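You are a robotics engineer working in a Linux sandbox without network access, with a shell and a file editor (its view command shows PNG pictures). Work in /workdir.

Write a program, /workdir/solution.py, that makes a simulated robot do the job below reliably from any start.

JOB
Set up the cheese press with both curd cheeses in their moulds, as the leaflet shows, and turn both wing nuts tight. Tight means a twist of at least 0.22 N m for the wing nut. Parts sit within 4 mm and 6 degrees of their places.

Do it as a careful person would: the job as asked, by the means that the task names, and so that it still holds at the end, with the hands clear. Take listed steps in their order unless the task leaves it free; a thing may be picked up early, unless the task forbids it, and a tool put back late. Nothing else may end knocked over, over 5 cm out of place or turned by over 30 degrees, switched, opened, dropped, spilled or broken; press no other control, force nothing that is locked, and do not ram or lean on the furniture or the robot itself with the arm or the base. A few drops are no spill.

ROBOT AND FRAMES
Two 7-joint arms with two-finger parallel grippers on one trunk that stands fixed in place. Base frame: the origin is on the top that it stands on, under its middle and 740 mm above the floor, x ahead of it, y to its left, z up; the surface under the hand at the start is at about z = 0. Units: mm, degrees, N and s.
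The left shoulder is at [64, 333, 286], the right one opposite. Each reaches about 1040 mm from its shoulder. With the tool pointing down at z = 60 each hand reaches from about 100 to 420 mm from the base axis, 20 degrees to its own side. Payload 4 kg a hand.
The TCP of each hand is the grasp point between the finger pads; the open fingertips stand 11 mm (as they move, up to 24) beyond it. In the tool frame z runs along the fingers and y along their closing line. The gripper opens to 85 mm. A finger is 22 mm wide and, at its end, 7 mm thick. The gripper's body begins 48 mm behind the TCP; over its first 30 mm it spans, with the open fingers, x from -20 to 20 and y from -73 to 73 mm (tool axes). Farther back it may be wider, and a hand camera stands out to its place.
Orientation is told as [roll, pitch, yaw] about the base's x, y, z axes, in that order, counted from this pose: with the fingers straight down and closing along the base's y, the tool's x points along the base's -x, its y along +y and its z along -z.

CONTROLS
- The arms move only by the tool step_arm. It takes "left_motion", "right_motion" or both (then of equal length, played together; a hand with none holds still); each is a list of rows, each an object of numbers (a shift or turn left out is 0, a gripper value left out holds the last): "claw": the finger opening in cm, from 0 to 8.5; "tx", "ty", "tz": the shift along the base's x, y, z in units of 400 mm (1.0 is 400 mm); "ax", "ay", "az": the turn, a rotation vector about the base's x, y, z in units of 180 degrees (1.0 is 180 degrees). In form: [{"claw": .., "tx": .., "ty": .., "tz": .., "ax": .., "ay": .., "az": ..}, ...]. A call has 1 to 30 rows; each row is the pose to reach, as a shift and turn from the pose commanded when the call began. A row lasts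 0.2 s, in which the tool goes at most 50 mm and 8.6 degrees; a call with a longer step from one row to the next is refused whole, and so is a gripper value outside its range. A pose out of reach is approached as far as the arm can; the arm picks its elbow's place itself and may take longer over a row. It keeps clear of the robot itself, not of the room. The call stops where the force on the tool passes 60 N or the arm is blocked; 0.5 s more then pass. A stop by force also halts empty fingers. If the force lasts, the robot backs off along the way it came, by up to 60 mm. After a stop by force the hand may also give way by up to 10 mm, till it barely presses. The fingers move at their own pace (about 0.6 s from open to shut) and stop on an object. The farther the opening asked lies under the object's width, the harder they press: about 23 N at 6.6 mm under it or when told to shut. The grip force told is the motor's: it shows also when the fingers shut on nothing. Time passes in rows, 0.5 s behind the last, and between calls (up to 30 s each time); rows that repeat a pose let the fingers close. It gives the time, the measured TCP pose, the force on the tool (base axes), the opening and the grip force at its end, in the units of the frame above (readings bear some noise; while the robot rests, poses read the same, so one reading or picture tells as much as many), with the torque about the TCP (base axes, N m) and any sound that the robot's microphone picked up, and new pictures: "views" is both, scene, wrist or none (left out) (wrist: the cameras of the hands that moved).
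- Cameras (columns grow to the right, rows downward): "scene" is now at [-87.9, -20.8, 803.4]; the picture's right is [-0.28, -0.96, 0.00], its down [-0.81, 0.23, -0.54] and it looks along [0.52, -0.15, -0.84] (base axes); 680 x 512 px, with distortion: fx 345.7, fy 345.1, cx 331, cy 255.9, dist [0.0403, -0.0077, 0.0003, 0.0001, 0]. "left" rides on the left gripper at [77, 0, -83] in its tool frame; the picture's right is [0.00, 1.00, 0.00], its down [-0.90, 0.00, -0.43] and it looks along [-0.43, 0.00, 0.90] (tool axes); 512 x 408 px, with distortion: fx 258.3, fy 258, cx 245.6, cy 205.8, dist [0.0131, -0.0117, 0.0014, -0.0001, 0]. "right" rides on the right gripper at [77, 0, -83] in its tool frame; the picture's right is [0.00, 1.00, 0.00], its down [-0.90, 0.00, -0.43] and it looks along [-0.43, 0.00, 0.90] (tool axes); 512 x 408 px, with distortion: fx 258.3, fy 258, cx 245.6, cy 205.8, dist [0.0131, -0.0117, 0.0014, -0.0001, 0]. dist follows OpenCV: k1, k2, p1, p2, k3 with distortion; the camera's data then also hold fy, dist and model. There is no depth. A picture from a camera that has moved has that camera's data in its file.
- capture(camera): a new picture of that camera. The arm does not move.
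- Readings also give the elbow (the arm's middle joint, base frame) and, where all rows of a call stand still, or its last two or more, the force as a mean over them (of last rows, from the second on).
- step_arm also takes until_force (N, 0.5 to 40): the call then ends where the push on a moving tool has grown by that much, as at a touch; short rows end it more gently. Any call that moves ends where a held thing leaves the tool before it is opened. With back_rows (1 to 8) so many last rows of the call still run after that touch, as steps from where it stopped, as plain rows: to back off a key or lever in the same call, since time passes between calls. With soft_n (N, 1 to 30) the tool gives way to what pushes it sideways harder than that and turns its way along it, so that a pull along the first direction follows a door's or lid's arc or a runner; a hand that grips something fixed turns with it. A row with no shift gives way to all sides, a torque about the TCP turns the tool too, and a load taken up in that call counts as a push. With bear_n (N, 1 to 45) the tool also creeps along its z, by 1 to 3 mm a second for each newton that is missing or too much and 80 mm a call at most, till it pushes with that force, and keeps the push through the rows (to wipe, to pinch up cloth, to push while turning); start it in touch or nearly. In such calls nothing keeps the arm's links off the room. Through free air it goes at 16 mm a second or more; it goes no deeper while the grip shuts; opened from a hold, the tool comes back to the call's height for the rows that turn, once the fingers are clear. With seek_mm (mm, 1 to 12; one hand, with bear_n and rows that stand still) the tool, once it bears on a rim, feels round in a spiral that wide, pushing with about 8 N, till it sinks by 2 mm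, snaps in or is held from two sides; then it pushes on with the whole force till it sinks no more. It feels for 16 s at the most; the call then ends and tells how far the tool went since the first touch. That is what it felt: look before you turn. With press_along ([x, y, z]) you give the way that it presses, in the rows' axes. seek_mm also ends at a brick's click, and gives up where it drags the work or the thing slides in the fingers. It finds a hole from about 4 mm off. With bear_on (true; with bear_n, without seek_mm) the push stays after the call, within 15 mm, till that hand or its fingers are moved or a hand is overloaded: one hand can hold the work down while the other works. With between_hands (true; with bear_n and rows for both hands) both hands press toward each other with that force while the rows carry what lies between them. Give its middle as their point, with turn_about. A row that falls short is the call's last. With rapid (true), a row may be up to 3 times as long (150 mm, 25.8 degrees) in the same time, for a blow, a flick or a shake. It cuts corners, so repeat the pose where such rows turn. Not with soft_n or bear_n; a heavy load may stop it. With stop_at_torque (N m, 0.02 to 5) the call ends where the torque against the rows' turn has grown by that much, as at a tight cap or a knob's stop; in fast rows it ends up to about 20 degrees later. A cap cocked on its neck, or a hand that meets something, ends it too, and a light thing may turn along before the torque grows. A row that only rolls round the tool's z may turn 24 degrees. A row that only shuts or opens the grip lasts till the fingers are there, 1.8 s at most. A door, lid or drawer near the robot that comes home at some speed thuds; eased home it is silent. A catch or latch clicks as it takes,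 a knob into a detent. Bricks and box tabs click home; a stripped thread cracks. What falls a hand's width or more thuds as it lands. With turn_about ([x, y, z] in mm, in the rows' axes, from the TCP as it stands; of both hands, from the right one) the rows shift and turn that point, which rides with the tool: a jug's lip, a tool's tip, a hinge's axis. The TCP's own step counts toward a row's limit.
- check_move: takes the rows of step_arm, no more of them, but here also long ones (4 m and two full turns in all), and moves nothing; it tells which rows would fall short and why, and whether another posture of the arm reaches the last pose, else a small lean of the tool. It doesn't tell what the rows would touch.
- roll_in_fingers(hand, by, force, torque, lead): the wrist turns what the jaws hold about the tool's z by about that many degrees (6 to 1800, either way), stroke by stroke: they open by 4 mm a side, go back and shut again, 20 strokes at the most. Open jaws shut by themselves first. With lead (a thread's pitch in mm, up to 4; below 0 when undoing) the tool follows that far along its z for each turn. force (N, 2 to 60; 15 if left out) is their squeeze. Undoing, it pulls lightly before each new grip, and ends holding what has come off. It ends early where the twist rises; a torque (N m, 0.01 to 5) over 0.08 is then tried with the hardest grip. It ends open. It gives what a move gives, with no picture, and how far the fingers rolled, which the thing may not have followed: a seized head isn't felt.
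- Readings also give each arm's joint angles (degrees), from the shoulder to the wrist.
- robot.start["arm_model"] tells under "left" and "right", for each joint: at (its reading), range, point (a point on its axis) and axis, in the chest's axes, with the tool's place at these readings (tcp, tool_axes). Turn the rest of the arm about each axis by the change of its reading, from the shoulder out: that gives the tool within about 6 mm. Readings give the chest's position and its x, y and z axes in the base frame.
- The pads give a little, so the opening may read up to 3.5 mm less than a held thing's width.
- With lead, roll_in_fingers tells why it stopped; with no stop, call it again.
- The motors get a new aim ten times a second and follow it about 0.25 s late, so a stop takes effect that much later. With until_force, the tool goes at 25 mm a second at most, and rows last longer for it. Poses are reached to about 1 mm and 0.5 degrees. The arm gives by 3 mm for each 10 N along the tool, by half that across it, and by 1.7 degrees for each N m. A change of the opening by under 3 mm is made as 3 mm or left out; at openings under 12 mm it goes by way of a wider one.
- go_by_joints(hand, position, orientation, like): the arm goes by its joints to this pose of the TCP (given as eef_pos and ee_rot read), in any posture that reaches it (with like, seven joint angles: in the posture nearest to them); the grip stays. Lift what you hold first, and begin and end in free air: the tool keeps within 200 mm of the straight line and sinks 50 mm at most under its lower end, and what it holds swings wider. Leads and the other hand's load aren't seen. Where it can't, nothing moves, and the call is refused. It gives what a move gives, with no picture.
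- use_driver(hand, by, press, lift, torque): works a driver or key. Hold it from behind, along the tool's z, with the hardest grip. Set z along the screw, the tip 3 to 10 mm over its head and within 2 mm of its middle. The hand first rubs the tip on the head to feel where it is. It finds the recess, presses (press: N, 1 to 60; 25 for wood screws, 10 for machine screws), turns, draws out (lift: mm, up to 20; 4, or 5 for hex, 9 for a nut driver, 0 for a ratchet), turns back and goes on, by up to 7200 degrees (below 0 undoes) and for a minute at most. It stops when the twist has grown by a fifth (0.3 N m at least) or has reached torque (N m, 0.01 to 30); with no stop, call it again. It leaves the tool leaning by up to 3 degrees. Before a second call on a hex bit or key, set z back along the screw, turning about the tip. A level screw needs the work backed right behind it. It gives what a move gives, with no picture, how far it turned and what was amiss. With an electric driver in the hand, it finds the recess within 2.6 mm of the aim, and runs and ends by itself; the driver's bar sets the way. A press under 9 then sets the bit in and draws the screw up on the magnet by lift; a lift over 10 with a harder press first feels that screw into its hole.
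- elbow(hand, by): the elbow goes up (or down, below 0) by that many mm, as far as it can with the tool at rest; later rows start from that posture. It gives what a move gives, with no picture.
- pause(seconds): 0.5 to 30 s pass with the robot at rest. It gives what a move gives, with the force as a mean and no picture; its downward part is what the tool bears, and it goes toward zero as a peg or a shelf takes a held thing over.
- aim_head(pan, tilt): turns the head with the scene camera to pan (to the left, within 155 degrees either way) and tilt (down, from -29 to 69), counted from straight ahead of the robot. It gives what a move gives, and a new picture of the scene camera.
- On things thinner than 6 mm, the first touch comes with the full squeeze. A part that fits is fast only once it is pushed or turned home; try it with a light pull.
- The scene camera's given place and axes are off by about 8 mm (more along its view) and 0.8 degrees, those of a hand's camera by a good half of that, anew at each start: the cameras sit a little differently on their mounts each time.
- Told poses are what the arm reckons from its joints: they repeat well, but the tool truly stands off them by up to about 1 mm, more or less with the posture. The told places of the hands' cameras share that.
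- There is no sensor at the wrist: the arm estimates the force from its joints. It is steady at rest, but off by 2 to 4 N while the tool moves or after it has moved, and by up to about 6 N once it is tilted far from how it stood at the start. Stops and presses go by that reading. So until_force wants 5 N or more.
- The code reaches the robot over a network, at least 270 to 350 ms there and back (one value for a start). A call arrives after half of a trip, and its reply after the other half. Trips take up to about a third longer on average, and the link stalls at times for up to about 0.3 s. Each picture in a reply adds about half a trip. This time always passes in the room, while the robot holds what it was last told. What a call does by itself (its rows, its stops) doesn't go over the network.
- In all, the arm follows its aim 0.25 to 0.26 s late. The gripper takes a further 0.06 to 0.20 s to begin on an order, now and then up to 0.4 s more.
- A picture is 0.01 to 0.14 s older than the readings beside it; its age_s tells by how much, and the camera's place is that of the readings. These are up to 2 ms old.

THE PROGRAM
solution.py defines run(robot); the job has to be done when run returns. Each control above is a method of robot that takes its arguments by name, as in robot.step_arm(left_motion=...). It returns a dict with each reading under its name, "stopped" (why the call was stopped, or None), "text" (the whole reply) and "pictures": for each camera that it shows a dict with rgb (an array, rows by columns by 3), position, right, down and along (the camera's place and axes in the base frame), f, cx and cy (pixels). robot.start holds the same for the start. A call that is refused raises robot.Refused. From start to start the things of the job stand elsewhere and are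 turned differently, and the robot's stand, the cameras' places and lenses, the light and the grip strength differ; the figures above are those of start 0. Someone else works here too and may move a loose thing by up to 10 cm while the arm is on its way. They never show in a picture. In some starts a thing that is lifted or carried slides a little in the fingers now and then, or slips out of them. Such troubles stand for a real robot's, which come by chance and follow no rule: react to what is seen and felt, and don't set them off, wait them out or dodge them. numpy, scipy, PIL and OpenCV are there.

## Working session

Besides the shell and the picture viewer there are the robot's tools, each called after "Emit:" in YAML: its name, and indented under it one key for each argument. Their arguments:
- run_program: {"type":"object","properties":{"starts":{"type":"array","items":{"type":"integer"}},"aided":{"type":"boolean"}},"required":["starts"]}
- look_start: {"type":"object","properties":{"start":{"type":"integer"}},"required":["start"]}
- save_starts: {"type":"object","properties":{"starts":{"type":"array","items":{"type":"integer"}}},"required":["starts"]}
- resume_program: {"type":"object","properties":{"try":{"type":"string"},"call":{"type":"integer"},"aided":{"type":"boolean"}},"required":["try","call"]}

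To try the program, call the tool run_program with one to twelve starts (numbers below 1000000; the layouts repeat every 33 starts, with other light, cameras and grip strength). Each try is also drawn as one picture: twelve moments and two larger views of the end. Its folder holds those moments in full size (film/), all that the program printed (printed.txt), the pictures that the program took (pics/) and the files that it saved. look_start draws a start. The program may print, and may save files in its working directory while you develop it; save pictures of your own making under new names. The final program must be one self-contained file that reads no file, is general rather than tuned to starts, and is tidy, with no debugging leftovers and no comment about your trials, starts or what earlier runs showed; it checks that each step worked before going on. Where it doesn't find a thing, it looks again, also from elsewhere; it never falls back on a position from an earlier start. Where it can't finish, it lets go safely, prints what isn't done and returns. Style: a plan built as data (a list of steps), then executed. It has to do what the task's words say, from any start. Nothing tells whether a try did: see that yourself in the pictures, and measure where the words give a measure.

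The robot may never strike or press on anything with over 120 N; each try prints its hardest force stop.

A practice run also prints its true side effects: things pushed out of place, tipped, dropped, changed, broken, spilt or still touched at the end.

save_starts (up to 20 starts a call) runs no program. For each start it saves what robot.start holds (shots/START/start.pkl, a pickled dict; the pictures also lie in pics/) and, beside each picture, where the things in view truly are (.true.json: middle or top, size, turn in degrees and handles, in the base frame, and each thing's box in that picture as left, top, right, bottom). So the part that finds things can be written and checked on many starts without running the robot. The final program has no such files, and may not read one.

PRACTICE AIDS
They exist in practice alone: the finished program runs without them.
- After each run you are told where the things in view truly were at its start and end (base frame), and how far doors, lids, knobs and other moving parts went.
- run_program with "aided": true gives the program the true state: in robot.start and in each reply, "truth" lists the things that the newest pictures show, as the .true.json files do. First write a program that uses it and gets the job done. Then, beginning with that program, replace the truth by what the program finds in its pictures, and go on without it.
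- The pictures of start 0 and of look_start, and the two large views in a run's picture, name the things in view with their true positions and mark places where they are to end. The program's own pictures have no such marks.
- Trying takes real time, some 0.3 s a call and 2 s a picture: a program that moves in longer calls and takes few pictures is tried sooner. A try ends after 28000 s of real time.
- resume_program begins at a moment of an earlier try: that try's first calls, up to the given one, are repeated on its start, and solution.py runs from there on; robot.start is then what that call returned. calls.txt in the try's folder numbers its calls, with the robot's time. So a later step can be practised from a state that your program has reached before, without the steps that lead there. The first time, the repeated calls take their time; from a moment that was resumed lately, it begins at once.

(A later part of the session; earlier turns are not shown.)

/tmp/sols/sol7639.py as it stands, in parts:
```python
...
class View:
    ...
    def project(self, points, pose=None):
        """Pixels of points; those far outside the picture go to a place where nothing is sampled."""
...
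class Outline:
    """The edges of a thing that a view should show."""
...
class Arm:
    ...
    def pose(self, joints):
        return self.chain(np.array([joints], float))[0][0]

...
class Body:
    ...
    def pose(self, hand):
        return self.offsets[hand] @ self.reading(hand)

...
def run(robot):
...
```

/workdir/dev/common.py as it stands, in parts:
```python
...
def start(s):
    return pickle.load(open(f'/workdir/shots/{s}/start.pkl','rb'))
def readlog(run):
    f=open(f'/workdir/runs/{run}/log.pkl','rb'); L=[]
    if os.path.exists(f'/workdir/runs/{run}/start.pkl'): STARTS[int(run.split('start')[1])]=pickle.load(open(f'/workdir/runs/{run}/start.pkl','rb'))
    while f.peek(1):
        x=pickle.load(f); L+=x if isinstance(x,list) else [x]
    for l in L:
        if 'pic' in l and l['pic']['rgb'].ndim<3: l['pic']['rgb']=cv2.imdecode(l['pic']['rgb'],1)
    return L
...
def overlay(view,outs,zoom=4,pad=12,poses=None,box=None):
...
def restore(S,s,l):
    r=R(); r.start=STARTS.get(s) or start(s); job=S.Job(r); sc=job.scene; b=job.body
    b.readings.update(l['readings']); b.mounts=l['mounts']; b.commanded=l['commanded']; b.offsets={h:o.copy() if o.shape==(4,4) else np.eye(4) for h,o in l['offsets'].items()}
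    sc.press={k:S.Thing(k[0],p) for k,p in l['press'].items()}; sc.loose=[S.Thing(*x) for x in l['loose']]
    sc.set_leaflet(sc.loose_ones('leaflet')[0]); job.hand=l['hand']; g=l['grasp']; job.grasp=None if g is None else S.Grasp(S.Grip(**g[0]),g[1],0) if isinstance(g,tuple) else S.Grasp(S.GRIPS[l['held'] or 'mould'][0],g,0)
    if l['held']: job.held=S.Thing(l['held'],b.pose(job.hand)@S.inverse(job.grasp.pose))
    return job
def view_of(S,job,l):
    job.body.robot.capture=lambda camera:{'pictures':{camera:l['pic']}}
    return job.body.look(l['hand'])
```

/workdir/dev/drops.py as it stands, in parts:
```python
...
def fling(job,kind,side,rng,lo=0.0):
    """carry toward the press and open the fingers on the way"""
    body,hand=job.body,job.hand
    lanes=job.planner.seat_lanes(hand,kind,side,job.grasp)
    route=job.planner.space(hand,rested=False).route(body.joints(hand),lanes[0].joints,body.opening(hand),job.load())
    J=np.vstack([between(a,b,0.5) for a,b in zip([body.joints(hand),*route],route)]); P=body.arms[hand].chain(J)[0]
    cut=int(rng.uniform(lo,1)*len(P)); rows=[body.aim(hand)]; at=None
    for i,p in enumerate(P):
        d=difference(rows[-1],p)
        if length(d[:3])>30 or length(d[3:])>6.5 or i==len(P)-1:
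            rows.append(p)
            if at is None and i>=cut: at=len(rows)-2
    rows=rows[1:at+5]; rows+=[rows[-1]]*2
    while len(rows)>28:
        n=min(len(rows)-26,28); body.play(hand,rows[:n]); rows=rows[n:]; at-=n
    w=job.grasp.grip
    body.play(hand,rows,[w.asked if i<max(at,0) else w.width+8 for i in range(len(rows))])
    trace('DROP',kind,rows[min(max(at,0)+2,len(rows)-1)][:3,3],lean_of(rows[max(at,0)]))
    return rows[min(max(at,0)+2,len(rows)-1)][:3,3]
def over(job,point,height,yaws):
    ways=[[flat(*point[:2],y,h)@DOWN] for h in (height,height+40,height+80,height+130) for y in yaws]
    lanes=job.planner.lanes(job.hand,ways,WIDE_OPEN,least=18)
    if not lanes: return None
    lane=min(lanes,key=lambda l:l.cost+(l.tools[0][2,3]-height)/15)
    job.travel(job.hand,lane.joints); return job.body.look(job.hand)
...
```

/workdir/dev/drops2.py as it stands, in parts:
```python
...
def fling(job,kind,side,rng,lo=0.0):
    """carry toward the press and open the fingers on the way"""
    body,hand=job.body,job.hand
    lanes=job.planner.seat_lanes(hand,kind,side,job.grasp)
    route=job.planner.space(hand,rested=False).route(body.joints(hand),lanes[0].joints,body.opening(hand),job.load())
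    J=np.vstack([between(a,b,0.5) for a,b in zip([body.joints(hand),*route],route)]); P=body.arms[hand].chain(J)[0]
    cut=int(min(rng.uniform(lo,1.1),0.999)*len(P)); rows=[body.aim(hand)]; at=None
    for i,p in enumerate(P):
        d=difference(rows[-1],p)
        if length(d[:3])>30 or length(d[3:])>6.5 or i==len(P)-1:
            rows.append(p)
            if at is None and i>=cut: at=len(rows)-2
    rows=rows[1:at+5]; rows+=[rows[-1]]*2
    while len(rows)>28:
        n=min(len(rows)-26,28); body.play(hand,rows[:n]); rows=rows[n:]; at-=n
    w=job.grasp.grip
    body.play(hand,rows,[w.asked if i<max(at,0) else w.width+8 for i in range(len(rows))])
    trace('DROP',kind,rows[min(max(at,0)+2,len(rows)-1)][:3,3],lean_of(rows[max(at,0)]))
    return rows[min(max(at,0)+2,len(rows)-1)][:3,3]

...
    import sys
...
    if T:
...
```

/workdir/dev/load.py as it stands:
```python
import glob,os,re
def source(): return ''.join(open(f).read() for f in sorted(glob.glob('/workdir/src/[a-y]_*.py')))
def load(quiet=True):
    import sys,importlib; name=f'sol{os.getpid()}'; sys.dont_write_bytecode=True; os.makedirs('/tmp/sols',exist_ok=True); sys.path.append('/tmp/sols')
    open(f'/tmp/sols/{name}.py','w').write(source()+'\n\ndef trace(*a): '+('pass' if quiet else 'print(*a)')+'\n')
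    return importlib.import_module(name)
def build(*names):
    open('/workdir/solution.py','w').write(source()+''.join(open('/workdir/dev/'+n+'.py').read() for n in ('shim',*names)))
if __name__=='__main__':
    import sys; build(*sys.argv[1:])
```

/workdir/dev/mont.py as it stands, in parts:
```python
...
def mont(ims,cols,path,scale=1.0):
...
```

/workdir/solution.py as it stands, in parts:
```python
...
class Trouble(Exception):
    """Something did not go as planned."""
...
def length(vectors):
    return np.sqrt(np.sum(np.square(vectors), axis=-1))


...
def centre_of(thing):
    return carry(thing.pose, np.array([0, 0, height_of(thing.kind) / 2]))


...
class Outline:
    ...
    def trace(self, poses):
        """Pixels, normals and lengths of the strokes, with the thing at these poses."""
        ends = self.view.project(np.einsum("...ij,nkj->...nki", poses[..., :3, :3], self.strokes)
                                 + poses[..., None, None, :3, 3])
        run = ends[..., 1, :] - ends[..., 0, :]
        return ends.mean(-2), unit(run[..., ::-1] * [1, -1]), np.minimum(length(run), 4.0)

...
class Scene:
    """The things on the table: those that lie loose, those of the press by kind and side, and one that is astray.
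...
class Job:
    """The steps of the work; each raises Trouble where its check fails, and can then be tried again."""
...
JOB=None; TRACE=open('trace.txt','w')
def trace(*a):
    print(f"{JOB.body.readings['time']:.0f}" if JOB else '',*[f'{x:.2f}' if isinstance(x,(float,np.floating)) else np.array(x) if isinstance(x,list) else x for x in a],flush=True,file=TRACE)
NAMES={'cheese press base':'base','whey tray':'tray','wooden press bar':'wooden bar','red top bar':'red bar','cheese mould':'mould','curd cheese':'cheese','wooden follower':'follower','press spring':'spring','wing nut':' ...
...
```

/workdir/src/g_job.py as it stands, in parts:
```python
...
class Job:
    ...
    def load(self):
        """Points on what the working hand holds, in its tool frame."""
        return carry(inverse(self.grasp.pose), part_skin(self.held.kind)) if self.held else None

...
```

```bash
cd /workdir/dev; python3 - <<'EOF'
s=open('drops.py').read(); s=s[:s.index('def over(')]
s=s.replace("cut=int(rng.uniform(lo,1)*len(P))","cut=int(min(rng.uniform(lo,1.1),0.999)*len(P))")
s+='''
_travel,_put,_adopt=Job.travel,Job.put,Scene.adopt_stray
D=dict(now=None,done=set())
ODDS={'tray':.5,'mould':.7,'cheese':.4,'follower':.5,'wooden bar':.5,'spring':.7,'red bar':.5,'wing nut':.7}
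def put(self,kind,side):
    D.setdefault('rng',np.random.default_rng(int(abs(self.body.robot.start['left_eef_pos'][0])*10)))
    if (kind,side) not in D['done']:
        D['done'].add((kind,side)); D['now']=(kind,side) if D['rng'].random()<ODDS[kind] else None
    _put(self,kind,side)
def travel(self,hand,joints):
    import sys
    if D['now'] and self.held and sys._getframe(1).f_code.co_name=='put':
        kind,side=D['now']; D['now']=None; fling(self,kind,side,D['rng']); raise Trouble('flung')
    _travel(self,hand,joints)
def adopt(self):
    part=self.stray; T=[t for t in JOB.body.readings.get('truth') or [] if NAMES[t['name']]==part.kind]
    if T:
        t=min(T,key=lambda t:length(centre_of(part)-t['centre'])); trace('  truly',np.array(t['centre']),t['tilt'],'error',centre_of(part)-t['centre'])
    _adopt(self); trace('  adopted' if not self.stray else '  odd')
Job.travel,Job.put,Scene.adopt_stray=travel,put,adopt
_plan=make_plan
def make_plan(): return _plan()[:-4]
'''
open('drops2.py','w').write(s)
EOF
python3 load.py drops2; python3 -m pyflakes ../solution.py 2>/dev/null | head; cat c4.py c5.py | head -60; cat c22.py
```

```text
import sys,time; from common import *; import load; S=load.load(); from mont import mont
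np.set_printoptions(precision=2,suppress=True,linewidth=200)
rows=[]; crops=[]
for run in sys.argv[2:]:
  s=int(run.split('start')[1]); L=readlog(run); last=None
  for i,l in enumerate(L):
    if i<8 and i%4!=3 or l['held'] and i%3 or i>70: continue
    job=restore(S,s,l); job.body.mounts=L[-1]['mounts']; v=view_of(S,job,l); sc=job.scene
    if last is not None and S.length(v.eye-last)<30: continue
    last=v.eye
    if v.eye[2]<150: continue
    if job.held: v.screens+=job.held.solids
    known=list(sc.press.values())+sc.loose_ones('leaflet')
    v.balance(sc.ground,S.solids_of(sc.things()))
    cand=[]; S.trace=lambda *a: cand.append(a)
    S.find(v,[k for k in S.LOOKS if k not in('leaflet','base')],known,sc.area)
    T=[(NAMES[t['name']],np.array(t['centre'])) for t in l['truth']]
    for _,kind,p,match,share in cand:
        d=min([S.length(c[:2]-p[:2]) for k,c in T if k==kind and c[2]<30]+[999])
        px=v.project(p+(0,0,10)); x,y=px.astype(int); im=np.pad(l['pic']['rgb'],((40,40),(40,40),(0,0)))[max(y,0):max(y,0)+80,max(x,0):max(x,0)+80]
        rows.append((kind,S.length(p-v.eye),0,match,share,d,run,i,im))
pickle.dump(rows,open(sys.argv[1],'wb'))
import pickle,numpy as np,sys
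np.set_printoptions(precision=2,suppress=True,linewidth=220)
rows=sum([pickle.load(open(f,'rb')) for f in sys.argv[1:]],[])
for kind in sorted({r[0] for r in rows}):
    print(kind)
    for lo,hi in ((0,300),(300,420),(420,2000)):
        R=[r for r in rows if r[0]==kind and lo<=r[1]<hi and r[4]>0.7]
        t=np.array(sorted(r[3] for r in R if r[5]<12)); f=np.array(sorted([r[3] for r in R if r[5]>=12],reverse=True))
        print('  ',lo,'true',len(t),t[:7],'med',np.median(t).round(2) if len(t) else '','false',len(f),f[:8])
from common import *; from load import load; import sys
np.set_printoptions(precision=1,suppress=True,linewidth=200)
S=load(); C=pickle.load(open('/tmp/held.pkl','rb')); E={}
for c in C:
    g=None; rows=[]
    for l in c['L'][:5]:
        l=dict(l); l['pic']=dict(l['pic'],rgb=cv2.imdecode(l['pic']['rgb'],1)); STARTS[c['s']]=c['start']
        job=restore(S,c['s'],l); v=view_of(S,job,l)
        if g is None: g=job.grasp; g.taken=g.pose
        m=S.sight_held(v,job.held,g)
        T=[t for t in l['truth'] or [] if NAMES[t['name']]==l['held'] and S.length(t['centre']-v.tool[:3,3])<70]
        if not T: continue
        T=min(T,key=lambda t:S.length(t['centre']-v.tool[:3,3]))
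        e=v.tool[:3,:3].T@(S.centre_of(job.held)-T['centre']); d=S.difference(S.inverse(g.taken),S.inverse(g.pose))
        E.setdefault(l['held'],[]).append(np.r_[e,d[3:5],m])
        if np.abs(e).max()>2 or g.slide or m<0.3: print(c['run'],l['readings']['time'],l['held'],'m %.2f'%m,'slide',g.slide,'err',e,'tilt %.1f'%S.lean_of(job.held.pose),T['tilt'])
np.set_printoptions(precision=2)
for k,e in E.items(): e=np.array(e); print(k,len(e),np.median(e,0),e.std(0))
```

Emit:
run_program:
  starts: [41,46,52,57]
  aided: true

```text
start 41: the program ran to its end; ended at 1577 s after 530 calls; force stops 0; side effects: none; picture: runs/017_start41/film.png
truly, at the start (base frame, mm): cheese press base middle [365.0, -139.0, 80.0], turned -125.0 degrees; whey tray middle [305.0, 187.0, 9.0], turned 49.0 degrees; wooden press bar middle [483.0, -439.0, 8.0], turned -93.0 degrees; red top bar middle [640.0, -565.0, 6.0], turned -111.0 degrees; cheese mould middle [557.0, -238.0, 24.0], turned -87.0 degrees; curd cheese middle [586.0, -392.0, 17.0], turned 136.0 degrees; wooden follower middle [594.0, 295.0, 14.0], turned -40.0 degrees; press spring middle [315.0, -563.0, 12.0], turned 62.0 degrees; cheese mould middle [672.0, 130.0, 24.0], turned 35.0 degrees; curd cheese middle [359.0, -658.0, 17.0], turned 76.0 degrees; wooden follower middle [534.0, 193.0, 14.0], turned -37.0 degrees; press spring middle [211.0, -370.0, 12.0], turned 9.0 degrees; wing nut middle [584.0, -127.0, 9.0], turned -33.0 degrees; wing nut middle [508.0, 103.0, 9.0], turned 99.0 degrees; curd board middle [400.0, -465.0, 5.0], turned -90.0 degrees; cheese press leaflet middle [740.0, -201.0, 133.0], turned -89.0 degrees
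truly, at the end (base frame, mm): cheese press base middle [365.0, -139.0, 80.0], turned -125.0 degrees; whey tray middle [366.0, -140.0, 33.0], turned 55.0 degrees; wooden press bar middle [365.0, -139.0, 102.0], turned -125.0 degrees; red top bar middle [365.0, -139.0, 140.0], turned 55.0 degrees; cheese mould middle [345.0, -173.0, 52.0], turned -49.0 degrees; wooden follower middle [389.0, -107.0, 80.0], turned -60.0 degrees; cheese mould middle [389.0, -105.0, 52.0], turned 146.0 degrees; wooden follower middle [345.0, -172.0, 80.0], turned -42.0 degrees; press spring middle [308.0, -221.0, 122.0], turned 92.0 degrees; wing nut middle [307.0, -223.0, 162.0], turned -34.0 degrees; wing nut middle [424.0, -55.0, 162.0], turned 114.0 degrees
set the first mould in its place: flung
set the second mould in its place: flung
set the second cheese in its place: flung
set the wooden bar in its place: flung
set the first spring in its place: flung
set the second spring in its place: flung
set the second wing nut in its place: flung
The press is set up and both wing nuts are tight.

start 46: the program ran to its end; ended at 1810 s after 539 calls; force stops 0; side effects: none; picture: runs/017_start46/film.png
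truly, at the start (base frame, mm): cheese press base middle [369.0, -129.0, 80.0], turned -44.0 degrees; whey tray middle [92.0, -134.0, 9.0], turned 150.0 degrees; wooden press bar middle [339.0, -337.0, 8.0], turned -27.0 degrees; red top bar middle [762.0, -188.0, 6.0], turned 3.0 degrees; cheese mould middle [487.0, -63.0, 24.0], turned 16.0 degrees; curd cheese middle [570.0, -239.0, 27.0], turned 2.0 degrees; wooden follower middle [53.0, 135.0, 14.0], turned 102.0 degrees; press spring middle [704.0, -512.0, 12.0], turned 39.0 degrees; cheese mould middle [174.0, 107.0, 24.0], turned 123.0 degrees; curd cheese middle [538.0, -549.0, 17.0], turned 15.0 degrees; wooden follower middle [248.0, 200.0, 14.0], turned 129.0 degrees; press spring middle [604.0, -478.0, 12.0], turned -171.0 degrees; wing nut middle [331.0, 97.0, 9.0], turned 69.0 degrees; wing nut middle [348.0, 251.0, 9.0], turned -147.0 degrees; cheese press leaflet middle [565.0, 105.0, 133.0], turned -42.0 degrees; curd board middle [598.0, -309.0, 5.0], turned -51.0 degrees
truly, at the end (base frame, mm): cheese press base middle [369.0, -129.0, 80.0], turned -44.0 degrees; whey tray middle [369.0, -129.0, 33.0], turned 136.0 degrees; wooden press bar middle [370.0, -128.0, 102.0], turned 136.0 degrees; red top bar middle [370.0, -129.0, 140.0], turned -44.0 degrees; cheese mould middle [397.0, -158.0, 52.0], turned -13.0 degrees; wooden follower middle [342.0, -102.0, 80.0], turned -47.0 degrees; cheese mould middle [341.0, -101.0, 52.0], turned 124.0 degrees; wooden follower middle [396.0, -158.0, 80.0], turned 39.0 degrees; wing nut middle [295.0, -58.0, 162.0], turned 79.0 degrees; wing nut middle [443.0, -199.0, 162.0], turned -29.0 degrees
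set the second mould in its place: flung
set the second cheese in its place: flung
set the first follower in its place: flung
set the second follower in its place: flung
set the wooden bar in its place: flung
set the first spring in its place: flung
set the second wing nut in its place: flung
set the second wing nut in its place: the right arm was stopped: stopped in row 3 (right hand): the held thing left the tool; the commanded pose is now the measured one
set the second wing nut in its place: the right arm was stopped: stopped in row 3 (right hand): the held thing left the tool; the commanded pose is now the measured one
The press is set up and both wing nuts are tight.

start 52: the program ran to its end; ended at 1876 s after 614 calls; force stops 0; side effects: none; picture: runs/017_start52/film.png
truly, at the start (base frame, mm): cheese press base middle [240.0, -70.0, 80.0], turned 180.0 degrees; whey tray middle [328.0, 148.0, 9.0], turned 86.0 degrees; wooden press bar middle [425.0, -290.0, 8.0], turned 95.0 degrees; red top bar middle [496.0, -391.0, 6.0], turned -87.0 degrees; cheese mould middle [232.0, 300.0, 24.0], turned 38.0 degrees; curd cheese middle [448.0, 4.0, 17.0], turned -176.0 degrees; wooden follower middle [462.0, 365.0, 14.0], turned -17.0 degrees; press spring middle [482.0, -83.0, 12.0], turned -145.0 degrees; cheese mould middle [452.0, 269.0, 24.0], turned 97.0 degrees; curd cheese middle [241.0, -446.0, 17.0], turned -86.0 degrees; wooden follower middle [322.0, 437.0, 14.0], turned 169.0 degrees; press spring middle [501.0, -145.0, 12.0], turned 153.0 degrees; wing nut middle [506.0, -17.0, 9.0], turned -85.0 degrees; wing nut middle [177.0, 129.0, 9.0], turned 76.0 degrees; curd board middle [300.0, -265.0, 5.0], turned -90.0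 degrees; cheese press leaflet middle [648.0, -96.0, 133.0], turned -91.0 degrees
truly, at the end (base frame, mm): cheese press base middle [240.0, -70.0, 80.0], turned 180.0 degrees; whey tray middle [240.0, -71.0, 33.0], turned 0.0 degrees; wooden press bar middle [241.0, -69.0, 102.0], turned 180.0 degrees; red top bar middle [241.0, -70.0, 141.0], turned 0.0 degrees; cheese mould middle [280.0, -70.0, 52.0], turned -38.0 degrees; wooden follower middle [201.0, -69.0, 80.0], turned -153.0 degrees; cheese mould middle [201.0, -70.0, 52.0], turned 179.0 degrees; wooden follower middle [281.0, -69.0, 80.0], turned -175.0 degrees; wing nut middle [342.0, -71.0, 162.0], turned -60.0 degrees; wing nut middle [138.0, -70.0, 162.0], turned 91.0 degrees
set the tray in its place: flung
set the first mould in its place: flung
set the first mould in its place: the left arm was stopped: stopped in row 10 (left hand): the held thing left the tool; the commanded pose is now the measured one
set the second mould in its place: the right arm was stopped: stopped in row 7 (right hand): the held thing left the tool; the commanded pose is now the measured one
set the second cheese in its place: the cheese has to be taken another way
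set the second cheese in its place: the cheese has to be taken another way
set the second follower in its place: flung
set the wooden bar in its place: flung
set the second spring in its place: flung
The press is set up and both wing nuts are tight.

start 57: the program ran to its end; ended at 1789 s after 537 calls; force stops 0; side effects: none; picture: runs/017_start57/film.png
truly, at the start (base frame, mm): cheese press base middle [279.0, 119.0, 80.0], turned 147.0 degrees; whey tray middle [408.0, 374.0, 9.0], turned 16.0 degrees; wooden press bar middle [201.0, -209.0, 8.0], turned -142.0 degrees; red top bar middle [260.0, -293.0, 6.0], turned -138.0 degrees; cheese mould middle [568.0, 64.0, 24.0], turned 13.0 degrees; curd cheese middle [-89.0, -135.0, 17.0], turned -102.0 degrees; wooden follower middle [613.0, 299.0, 14.0], turned -55.0 degrees; press spring middle [28.0, -162.0, 12.0], turned 38.0 degrees; cheese mould middle [514.0, 256.0, 24.0], turned -17.0 degrees; curd cheese middle [125.0, -107.0, 27.0], turned 136.0 degrees; wooden follower middle [773.0, 281.0, 14.0], turned -154.0 degrees; press spring middle [42.0, -215.0, 12.0], turned 140.0 degrees; wing nut middle [770.0, 126.0, 9.0], turned -57.0 degrees; wing nut middle [839.0, 114.0, 9.0], turned -151.0 degrees; cheese press leaflet middle [624.0, -144.0, 133.0], turned -133.0 degrees; curd board middle [164.0, -96.0, 5.0], turned -135.0 degrees
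truly, at the end (base frame, mm): cheese press base middle [279.0, 119.0, 80.0], turned 147.0 degrees; whey tray middle [279.0, 119.0, 33.0], turned -33.0 degrees; wooden press bar middle [278.0, 119.0, 102.0], turned 147.0 degrees; red top bar middle [279.0, 120.0, 140.0], turned -33.0 degrees; cheese mould middle [311.0, 96.0, 52.0], turned -146.0 degrees; wooden follower middle [312.0, 96.0, 80.0], turned -118.0 degrees; cheese mould middle [246.0, 142.0, 52.0], turned -56.0 degrees; wooden follower middle [246.0, 141.0, 80.0], turned 115.0 degrees; press spring middle [363.0, 65.0, 122.0], turned -163.0 degrees; wing nut middle [193.0, 175.0, 162.0], turned 176.0 degrees; wing nut middle [506.0, -4.0, 9.0], turned 21.0 degrees
set the first mould in its place: flung
set the second mould in its place: flung
set the second follower in its place: flung
set the second spring in its place: flung
set the red bar in its place: flung
set the first wing nut in its place: flung
set the second wing nut in its place: flung
set the second wing nut in its place: the fingers missed the wing nut
set the second wing nut in its place: the fingers missed the wing nut
set the second wing nut in its place: the fingers missed the wing nut
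set the second wing nut in its place: the fingers missed the wing nut
Not done: set the second wing nut in its place
```

```bash
cd /workdir/runs; for s in 41 46 52 57; do echo == $s; grep 'DROP\|guesses\| stray\|truly \[\|RESCUE\|adopted\| odd\|TROUBLE' 017_start$s/trace.txt | grep -v flung | sed 's/  */ /g' | cut -c1-150 | grep -v '^ \['; done | grep -v guesses
```

```text
== 41
296 DROP mould [434.93 -90.81 230.71] 0.05
313 stray mould 0.36 [ 392.14 -114.27 63.02] 65.32
363 stray mould 0.75 [521.45 -16.74 30. ] 90.00
363 truly [522. -17. 30.] 90 error [-0.55 0.26 0. ]
363 odd
363 RESCUE mould left 12.22 60 30.00 0.00 [536.95 -1.91]
442 stray mould 0.93 [537.92 -2.24 24. ] 0.00
442 truly [538. -2. 24.] 0 error [-0.08 -0.24 0. ]
442 adopted
511 DROP mould [ 427.5 -180.92 193. ] 0.06
557 stray mould 0.85 [ 511.98 -129.37 24. ] 0.00
557 truly [ 512. -130. 24.] 0 error [-0.02 0.63 0. ]
557 adopted
667 DROP cheese [ 436.48 -489.48 152.37] 0.26
695 stray cheese 1.02 [ 421.06 -539.71 27.22] 1.66
695 truly [ 421. -541. 27.] 0 error [0.06 1.29 0.22]
695 odd
695 RESCUE cheese right 7.48 51 0.57 0.00 [ 445.26 -653.14]
749 stray cheese 0.99 [ 445.43 -653.42 17. ] 0.00
749 truly [ 446. -655. 17.] 0 error [-0.57 1.58 0. ]
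749 adopted
900 DROP wooden bar [ 437.21 -186.99 188.12] 0.07
938 stray wooden bar 1.05 [ 459.52 -255.53 8. ] 0.00
938 truly [ 460. -256. 8.] 0 error [-0.48 0.47 0. ]
938 adopted
1008 DROP spring [ 452.25 -346.74 152.06] 0.01
1035 stray spring 0.75 [ 433.39 -399.63 27.12] 22.55
1035 truly [ 437. -401. 22.] 0 error [-3.61 1.37 5.12]
1035 odd
1035 RESCUE spring right 8.40 20 0.00 0.00 [ 440.79 -303.17]
1102 stray spring 0.58 [ 435.1 -313.67 12. ] 0.00
1102 truly [ 435. -314. 12.] 0 error [ 0.1 0.33 -0. ]
1102 adopted
1171 DROP spring [ 332.43 -218.17 204. ] 15.05
1188 stray spring 0.19 [ 325.69 -235.02 10. ] 90.00
1221 stray spring 0.54 [ 379.63 -277.92 10. ] 90.00
1221 truly [ 379. -276. 10.] 90 error [ 0.63 -1.92 0. ]
1221 odd
1221 RESCUE spring right 27.41 24 0.00 90.00 [ 440.79 -303.17]
1288 stray spring 0.52 [ 438.61 -303.15 10. ] 90.00
1288 truly [ 439. -304. 10.] 90 error [-0.39 0.85 0. ]
1288 odd
1288 RESCUE spring right 12.58 20 50.00 0.00 [ 440.79 -303.17]
1348 stray spring 0.73 [ 438.67 -302.68 12. ] 0.00
1348 truly [ 440. -304. 12.] 0 error [-1.33 1.32 -0. ]
1348 adopted
1475 DROP wing nut [ 359.13 -200.48 197.67] 0.38
1490 stray wing nut 0.25 [ 320.03 -227.34 8.7 ] 90.00
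1535 stray wing nut 0.69 [ 442.19 -297.02 8.5 ] 0.00
1535 truly [ 443. -298. 9.] 0 error [-0.81 0.98 -0.5 ]
1535 adopted
== 46
331 DROP mould [313.36 -71.41 235.38] 0.08
350 stray mould 0.21 [339.23 -92.29 24. ] 0.00
402 stray mould 0.18 [204.46 -65.54 33.64] 59.95
430 stray mould 0.21 [ 334.55 -340.79 30. ] 90.00
485 stray mould 0.90 [ 94.04 201.79 24. ] 0.00
485 truly [ 95. 201. 24.] 0 error [-0.96 0.79 0. ]
485 adopted
596 DROP cheese [ 340.4 -100.47 209.19] 0.06
618 stray cheese 0.78 [338.23 -98.38 50.42] 4.35
618 truly [340. -99. 49.] 0 error [-1.77 0.62 1.42]
618 adopted
645 DROP follower [ 397.53 -157.22 209.94] 0.02
662 stray follower 0.65 [ 395.29 -158.02 80.69] 2.71
662 truly [ 396. -158. 80.] 0 error [-0.71 -0.02 0.69]
662 adopted
692 DROP follower [ 340.49 -100.13 210.37] 0.06
711 stray follower 0.49 [337.69 -99.15 75.54] 9.82
737 stray follower 0.67 [ 269.18 -259.57 21.54] 21.50
737 truly [ 270. -260. 22.] 22 error [-0.82 0.43 -0.46]
737 odd
737 RESCUE follower left 9.93 28 20.00 0.00 [ 154.98 -199.71]
817 stray follower 0.78 [ 155.14 -200.42 14. ] 0.00
817 truly [ 155. -201. 14.] 0 error [0.14 0.58 0. ]
817 adopted
869 DROP wooden bar [ 348.39 -264.73 163.47] 14.72
913 stray wooden bar 1.06 [ 327.24 -322.99 8. ] 0.00
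913 truly [ 327. -323. 8.] 0 error [ 0.24 0.01 -0. ]
913 adopted
1007 DROP spring [ 401.53 -105.06 191.99] 0.05
1031 stray spring 0.78 [ 465.67 -156.25 37.29] 21.04
1031 truly [ 469. -154. 36.] 0 error [-3.33 -2.25 1.29]
1031 odd
1031 RESCUE spring left 9.86 20 12.22 0.00 [ 336.9 -296.69]
1115 stray spring 0.72 [ 344.05 -301.4 12. ] 0.00
1115 truly [ 345. -302. 12.] 0 error [-0.95 0.6 0. ]
1115 adopted
1316 DROP wing nut [453.95 -28.6 173.55] 27.90
1357 stray wing nut 0.30 [ 364.22 -177.65 7.92] 135.00
1381 stray wing nut 0.21 [287.44 -65.36 8.7 ] 90.00
1426 stray wing nut 0.15 [ 437.62 -239.54 7.92] 135.00
1458 stray wing nut 0.29 [ 425.34 -201.75 8.7 ] 90.00
1512 stray wing nut 0.17 [ 431.52 -262. 39.18] 101.97
1546 stray wing nut 0.20 [ 305.4 -117.53 7.92] 135.00
1596 stray wing nut 0.61 [414.58 75.58 9.56] 92.71
1596 truly [415. 76. 9.] 90 error [-0.42 -0.42 0.56]
1596 odd
1596 RESCUE wing nut left 27.08 13 10.36 90.00 [389.61 60. ]
1685 stray wing nut 0.61 [391.44 60.17 8.7 ] 90.00
1685 truly [391. 61. 9.] 90 error [ 0.44 -0.83 -0.3 ]
1685 odd
1685 RESCUE wing nut right 15.31 45 0.00 30.00 [278.31 160.55]
1718 TROUBLE set the second wing nut in its place the right arm was stopped: stopped in row 3 (right hand): the held thing left the tool; the commande
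1720 TROUBLE set the second wing nut in its place the right arm was stopped: stopped in row 3 (right hand): the held thing left the tool; the commande
1769 stray wing nut 0.66 [395.03 51.12 8.5 ] 0.00
1769 truly [395. 51. 9.] 0 error [ 0.03 0.12 -0.5 ]
1769 adopted
== 52
187 DROP tray [287.36 5.96 210.62] 0.22
236 stray tray 0.93 [270.33 89.31 9. ] 0.00
236 truly [270. 90. 9.] 0 error [ 0.33 -0.69 0. ]
236 adopted
326 DROP mould [339.83 19.9 181.19] 0.22
359 stray mould 0.73 [373.37 147.91 30. ] 90.00
359 truly [374. 148. 30.] 90 error [-0.63 -0.09 -0. ]
359 odd
359 RESCUE mould left 12.30 60 30.00 0.00 [353.02 160.88]
422 stray mould 0.72 [352.99 159.64 24. ] 180.00
422 odd
422 RESCUE mould left 31.14 60 60.00 90.00 [353.02 160.88]
493 stray mould 0.75 [355. 161.17 30. ] 90.00
493 truly [355. 162. 30.] 90 error [-0. -0.83 -0. ]
493 odd
493 RESCUE mould left 12.05 60 30.00 0.00 [353.02 160.88]
558 stray mould 0.72 [352.71 159.58 24. ] 180.00
558 odd
558 RESCUE mould left 31.32 60 60.00 90.00 [353.02 160.88]
583 TROUBLE set the first mould in its place the left arm was stopped: stopped in row 10 (left hand): the held thing left the tool; the commanded pose
617 stray mould 0.77 [342.94 179.33 30. ] 90.00
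617 truly [343. 180. 30.] 90 error [-0.06 -0.67 -0. ]
617 odd
617 RESCUE mould left 12.38 60 30.00 0.00 [353.02 160.88]
681 stray mould 0.71 [352.33 159.62 24. ] 180.00
681 truly [353. 160. 24.] 180 error [-0.67 -0.38 0. ]
681 odd
681 RESCUE mould left 31.30 60 60.00 90.00 [353.02 160.88]
749 stray mould 0.69 [362.26 163.16 30. ] 90.00
749 truly [362. 164. 29.] 90 error [ 0.26 -0.84 1. ]
749 odd
749 RESCUE mould right 14.44 60 20.00 10.00 [353.02 160.88]
825 stray mould 0.95 [353.55 158.68 24. ] 0.00
825 truly [354. 160. 24.] 0 error [-0.45 -1.32 0. ]
825 adopted
882 TROUBLE set the second mould in its place the right arm was stopped: stopped in row 7 (right hand): the held thing left the tool; the commanded po
917 stray mould 1.00 [293.75 253.41 24. ] 0.00
917 truly [294. 255. 24.] 0 error [-0.25 -1.59 0. ]
917 adopted
1009 TROUBLE set the second cheese in its place the cheese has to be taken another way
1030 TROUBLE set the second cheese in its place the cheese has to be taken another way
1141 DROP follower [340.98 -4.66 210.94] 0.09
1174 stray follower 0.92 [333.1 56.6 14. ] 180.00
1174 truly [333. 57. 14.] 180 error [ 0.1 -0.4 0. ]
1174 odd
1174 RESCUE follower left 30.92 51.60 60.00 90.00 [351.61 110.9 ]
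1254 stray follower 0.98 [336.13 135.57 14. ] 180.00
1254 odd
1254 RESCUE follower left 30.11 51.60 60.00 90.00 [351.61 110.9 ]
1321 stray follower 0.72 [357.35 114.49 25.8 ] 90.00
1321 truly [358. 115. 25.] 90 error [-0.65 -0.51 0.8 ]
1321 odd
1321 RESCUE follower right 12.76 51.60 40.00 0.00 [351.61 110.9 ]
1391 stray follower 1.01 [351.25 111.16 14. ] 0.00
1391 truly [352. 113. 14.] 0 error [-0.75 -1.84 -0. ]
1391 adopted
1449 DROP wooden bar [ 317.69 -159.37 166.86] 0.25
1490 stray wooden bar 0.99 [ 326.09 -236.23 20.58] 7.53
1490 truly [ 328. -235. 21.] 174 error [-1.91 -1.23 -0.42]
1490 odd
1490 RESCUE wooden bar right 8.81 34 20.71 0.00 [ 286.11 -437.47]
1561 stray wooden bar 0.89 [ 286.02 -438.39 8. ] 0.00
1561 truly [ 287. -438. 8.] 180 error [-0.98 -0.39 -0. ]
1561 adopted
1685 DROP spring [360.65 -88.46 206.22] 0.01
1700 stray spring 0.24 [356.75 -72.07 132.61] 85.65
1726 stray spring 0.64 [ 418.39 -102.52 12. ] 0.00
1726 truly [ 420. -102. 12.] 0 error [-1.61 -0.52 -0. ]
1726 adopted
== 57
278 DROP mould [320.43 101.8 215.44] 0.11
295 stray mould 0.27 [306.75 86.54 30. ] 90.00
346 stray mould 0.76 [484.81 166.35 24. ] 180.00
346 odd
346 RESCUE mould right 30.58 60 60.00 90.00 [544.92 137.87]
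464 stray mould 0.80 [543.46 137.87 30. ] 90.00
464 truly [543. 138. 30.] 90 error [ 0.46 -0.13 0. ]
464 odd
464 RESCUE mould left 11.95 60 30.00 0.00 [649.88 176.4 ]
556 stray mould 0.98 [650.37 175.83 24. ] 0.00
556 truly [650. 176. 24.] 0 error [ 0.37 -0.17 0. ]
556 adopted
615 DROP mould [245.53 141.66 217.09] 0.09
632 stray mould 0.70 [244.05 143. 52.52] 0.96
632 truly [244. 142. 52.] 0 error [0.05 1. 0.52]
632 adopted
777 DROP follower [352.57 122.41 209.07] 11.23
802 stray follower 1.04 [456.86 232.27 14. ] 0.00
802 truly [457. 232. 14.] 0 error [-0.14 0.27 0. ]
802 adopted
967 DROP spring [ 243.87 -123.98 154.25] 31.20
993 stray spring 0.74 [ 173.77 -162.3 14.84] 15.30
993 truly [ 177. -164. 12.] 0 error [-3.23 1.7 2.84]
993 odd
993 RESCUE spring left 8.38 20 10.00 0.00 [ 236.46 -189.78]
1055 stray spring 0.78 [ 243.14 -189.75 12. ] 0.00
1055 truly [ 243. -191. 12.] 0 error [0.14 1.25 0. ]
1055 adopted
1110 DROP red bar [ 302.1 -175.11 160.27] 0.10
1154 stray red bar 1.01 [ 274.62 -229.71 6. ] 0.00
1154 truly [ 275. -230. 6.] 0 error [-0.38 0.29 -0. ]
1154 adopted
1223 DROP wing nut [680.97 100.73 139.18] 14.09
1255 stray wing nut 0.74 [743.1 131. 8.5] 0.00
1255 truly [743. 130. 9.] 0 error [ 0.1 1. -0.5]
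1255 adopted
1328 DROP wing nut [460.77 11.98 226.48] 23.01
1372 stray wing nut 0.26 [235.09 136.82 8.7 ] 90.00
1391 stray wing nut 0.28 [305.29 89.39 8.7 ] 90.00
1436 stray wing nut 0.71 [537.46 -66.95 9.67] 81.55
1436 truly [538. -67. 9.] 90 error [-0.54 0.05 0.67]
1436 odd
1436 RESCUE wing nut right 27.42 13 8.45 90.00 [478.51 -5.62]
1530 stray wing nut 0.64 [475.54 -6.2 8.7 ] 90.00
1530 truly [475. -6. 9.] 90 error [ 0.54 -0.2 -0.3 ]
1530 odd
1530 RESCUE wing nut left 14.02 45 0.00 30.00 [478.51 -5.62]
1564 TROUBLE set the second wing nut in its place the fingers missed the wing nut
1614 stray wing nut 0.60 [480.99 -4.51 8.7 ] 90.00
1614 truly [480. -4. 9.] 90 error [ 0.99 -0.51 -0.3 ]
1614 odd
1614 RESCUE wing nut left 13.92 45 0.00 30.00 [478.51 -5.62]
1639 TROUBLE set the second wing nut in its place the fingers missed the wing nut
1689 stray wing nut 0.61 [487.57 -2.66 8.7 ] 90.00
1689 truly [487. -2. 9.] 90 error [ 0.57 -0.66 -0.3 ]
1689 odd
1689 RESCUE wing nut left 13.68 45 20.00 10.00 [478.51 -5.62]
1714 TROUBLE set the second wing nut in its place the fingers missed the wing nut
1764 stray wing nut 0.60 [496.93 -3.09 8.7 ] 90.00
1764 truly [497. -3. 9.] 90 error [-0.07 -0.09 -0.3 ]
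1764 odd
1764 RESCUE wing nut left 12.75 45 20.00 10.00 [478.51 -5.62]
1783 TROUBLE set the second wing nut in its place the fingers missed the wing nut
```

```bash
cd /workdir/dev; cat > c32.py <<'EOF'
# crops round the true place of a kind in the pictures between two times
from common import *; from load import load; import sys; from mont import mont
S=load(); run,kind,t0,t1=sys.argv[1],sys.argv[2],float(sys.argv[3]),float(sys.argv[4]); s=int(run.split('start')[1]); ims=[]
near=np.array(eval(sys.argv[5])); R_=float(sys.argv[6]) if len(sys.argv)>6 else 55
for l in readlog(run):
    if t0<=l['readings']['time']<=t1:
        job=restore(S,s,l); v=view_of(S,job,l); d=S.length(near-v.eye)
        if d>260: continue
        p=v.project(near).astype(int); r=int(258*R_/d); im=np.pad(l['pic']['rgb'],((200,200),(200,200),(0,0)))[p[1]-r+200:p[1]+r+200,p[0]-r+200:p[0]+r+200]
        if im.size==0: continue
        im=cv2.resize((255*(im/np.percentile(im,99.7)).clip(0,1)**0.8).astype(np.uint8),(240,240),interpolation=cv2.INTER_CUBIC); cv2.putText(im,'%.0f'%l['readings']['time'],(3,14),0,.5,(255,0,0)); ims.append(im)
mont(ims[:24],6,'/workdir/v/c32.png')
EOF
python3 c32.py 017_start52 mould 340 830 "[358,158,28]" 60; cd ../runs; grep -v 'candidate\|picture\|  sight\|  press\|look at' 017_start57/trace.txt | awk '$1>=1530 && $1<=1790' | grep 'lower\|closed\|RESCUE' | cut -c1-170;  grep -v 'candidate\|picture\|  sight\|  press\|look at' 017_start46/trace.txt | awk '$1>=1685 && $1<=1722' | cut -c1-170; grep -v 'candidate\|picture\|  press\|look at' 017_start52/trace.txt | awk '$1>=990 && $1<=1060' | grep 'FETCH\|sight cheese\|TROU'
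```

```text
1530 RESCUE wing nut left 14.02 45 0.00 30.00 [478.51  -5.62]
1555   lower None -0.21 [-1.3  0.2  3.3]
1561   closed 32.80 4.60
1614 RESCUE wing nut left 13.92 45 0.00 30.00 [478.51  -5.62]
1630   lower None -0.29 [-0.6 -0.2  2.5]
1636   closed 31.90 4.00
1689 RESCUE wing nut left 13.68 45 20.00 10.00 [478.51  -5.62]
1705   lower None -0.07 [-1.3 -1.6  2.1]
1711   closed 31.90 4.80
1764 RESCUE wing nut left 12.75 45 20.00 10.00 [478.51  -5.62]
1779   lower None -0.34 [-0.8 -1.3  2.4]
1781   closed 30.80 0.60
1685   stray wing nut 0.61 [391.44  60.17   8.7 ] 90.00
1685   truly [391.  61.   9.] 90 error [ 0.44 -0.83 -0.3 ]
1685   odd
1685 RESCUE wing nut right 15.31 45 0.00 30.00 [278.31 160.55]
1716   lower None -0.30 [-0.2  0.5  0.9]
1718 TROUBLE set the second wing nut in its place the right arm was stopped: stopped in row 3 (right hand): the held thing left the tool; the commanded pose is now the me
1720 TROUBLE set the second wing nut in its place the right arm was stopped: stopped in row 3 (right hand): the held thing left the tool; the commanded pose is now the me
996 FETCH cheese 1 right 5.85 [ 239.12 -449.8     0.02] 15.00 (0, 0, 0) False
1005   sight cheese 0.77 [2.03 3.1  0.  ] 0.00
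1005   sight cheese 0.78 [-0.01  0.05  0.02] 0.00
1009   sight cheese 0.84 [ 4.08 -1.75  7.11] 16.71
1009 TROUBLE set the second cheese in its place the cheese has to be taken another way
1015 FETCH cheese 1 left 5.55 [ 245.23 -448.4     7.16] 15.00 (0, 0, 0) False
1030   sight cheese 0.61 [-4.56  1.78 -7.16] 0.00
1030   sight cheese 0.60 [-0.    0.01 -0.  ] 0.00
1030 TROUBLE set the second cheese in its place the cheese has to be taken another way
1036 FETCH cheese 1 left 5.51 [ 240.66 -446.61    0.  ] 30.00 (0, 0, 0) False
1041   sight cheese 0.81 [-0.1   1.86  9.99] 0.00
1041   sight cheese 0.77 [ 0.42 -1.37  0.02] 0.00
1044   sight cheese 0.82 [-0.48 -2.14  0.22] 0.00
```

View /workdir/v/c32.png

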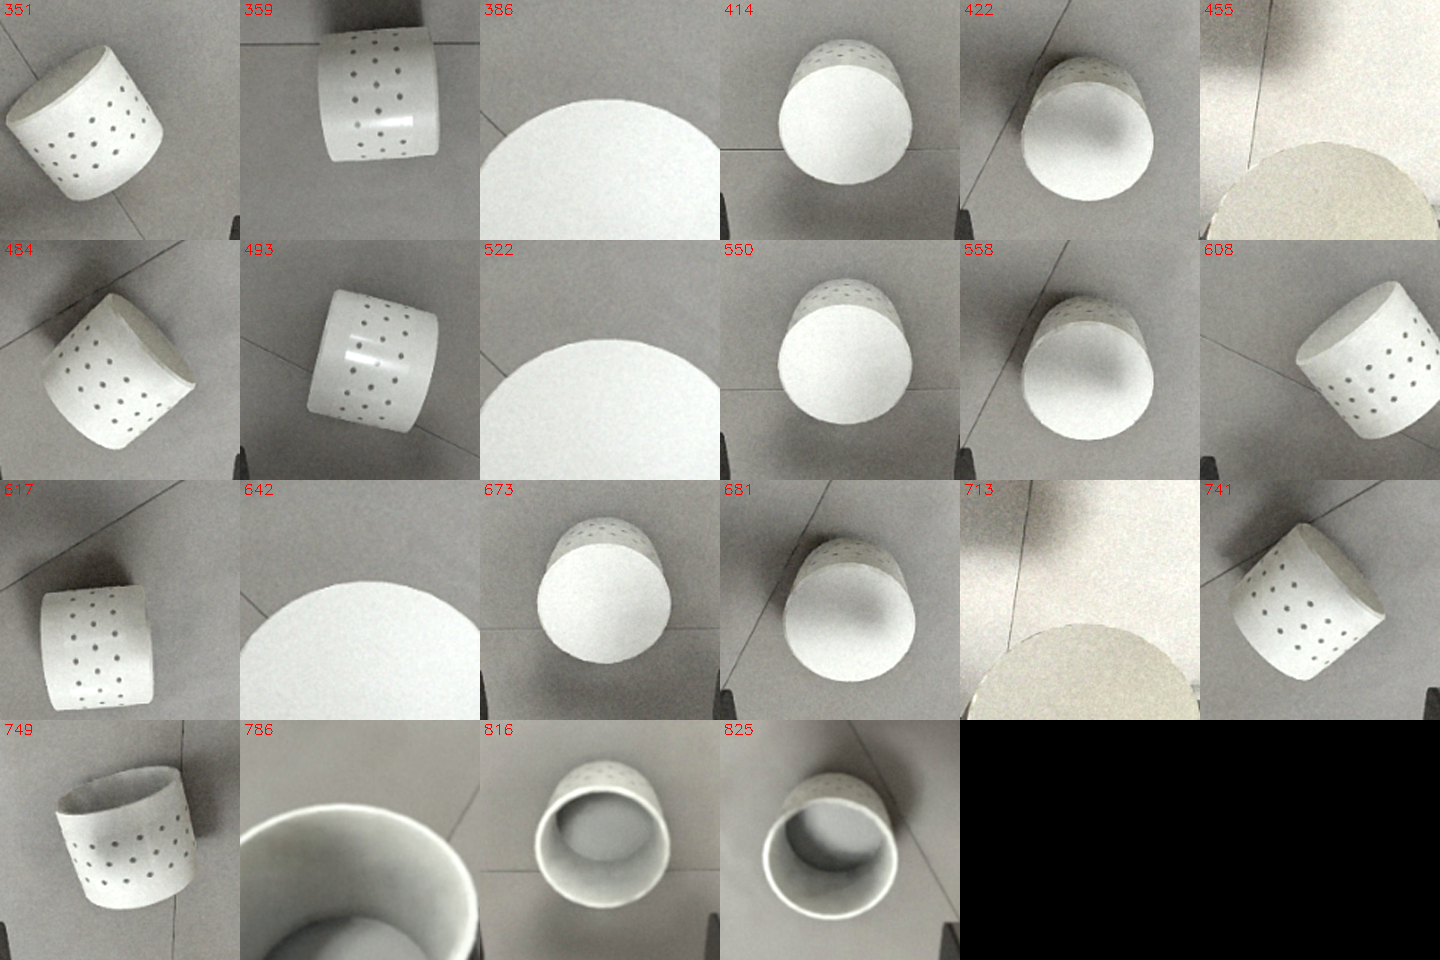

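```bash
cd /workdir/dev; python3 c32.py 017_start57 "wing nut" 1500 1790 "[485,-5,9]" 42; grep -v 'candidate\|picture\|  sight\|  press\|look at' ../runs/*/trace.txt | grep -A12 'FETCH wing nut.*90' | grep 'closed' | head
```

```text
../runs/015_start11/trace.txt:786   closed 17.90 27.10
../runs/015_start6/trace.txt:706   closed 17.90 41.70
```

View /workdir/v/c32.png

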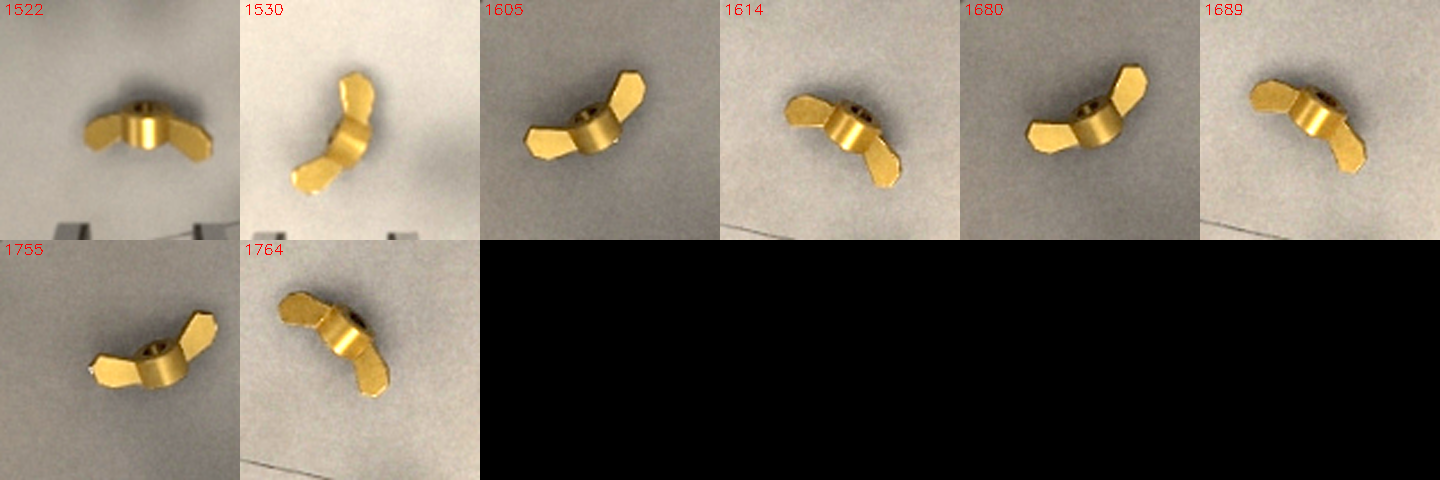

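```bash
cd /workdir/dev; cat > c33.py <<'EOF'
from common import *; from load import load; import sys; from mont import mont
np.set_printoptions(precision=1,suppress=True,linewidth=200)
S=load(); run='017_start52'; ims=[]
for l in readlog(run):
    if 990<=l['readings']['time']<=1046:
        job=restore(S,52,l); v=view_of(S,job,l); sc=job.scene
        print(l['readings']['time'],[(t.kind,t.pose[:3,3],t.sure) for t in sc.loose if t.kind in('board','cheese')],[(t['name'],t['centre'],t['tilt']) for t in l['truth'] if 'curd' in t['name']])
        ims.append(overlay(v,[S.Outline(v,t) for t in sc.loose if t.kind in('board','cheese')],1,box=(0,0,512,408)))
mont(ims[:6],3,'/workdir/v/c32.png')
EOF
python3 c33.py
```

```text
994.5 [('cheese', array([ 239.1, -449.8,    0. ]), True), ('board', array([ 301.9, -267.1,    0. ]), np.False_)] [('curd cheese', [201.0, -71.0, 49.0], 0), ('curd cheese', [241.0, -446.0, 17.0], 0), ('curd board', [300.0, -265.0, 5.0], 0)]
1005.1 [('cheese', array([ 239.1, -449.8,    0. ]), True), ('board', array([ 301.9, -267.1,    0. ]), np.False_)] [('curd cheese', [201.0, -71.0, 49.0], 0), ('curd cheese', [241.0, -446.0, 17.0], 0), ('curd board', [300.0, -265.0, 5.0], 0)]
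1008.6 [('cheese', array([ 241.1, -446.7,    0. ]), True), ('board', array([ 298.8, -265.7,    0.2]), np.True_)] [('curd cheese', [201.0, -71.0, 49.0], 0), ('curd cheese', [241.0, -446.0, 17.0], 0), ('curd board', [300.0, -265.0, 5.0], 0)]
1030.1 [('cheese', array([ 245.2, -448.4,    7.2]), True), ('board', array([ 298.8, -265.7,    0.2]), np.True_)] [('curd cheese', [201.0, -71.0, 49.0], 0), ('curd cheese', [241.0, -446.0, 17.0], 0), ('curd board', [300.0, -265.0, 5.0], 0)]
1041.1 [('cheese', array([ 240.7, -446.6,    0. ]), True), ('board', array([ 298.8, -265.7,    0.2]), np.True_)] [('curd cheese', [201.0, -71.0, 49.0], 0), ('curd cheese', [241.0, -446.0, 17.0], 0), ('curd board', [300.0, -265.0, 5.0], 0)]
1044.1 [('cheese', array([ 241. , -446.1,   10. ]), True), ('board', array([ 298.8, -265.7,    0.2]), np.True_)] [('curd cheese', [201.0, -71.0, 49.0], 0), ('curd cheese', [241.0, -446.0, 17.0], 0), ('curd board', [300.0, -265.0, 5.0], 0)]
```

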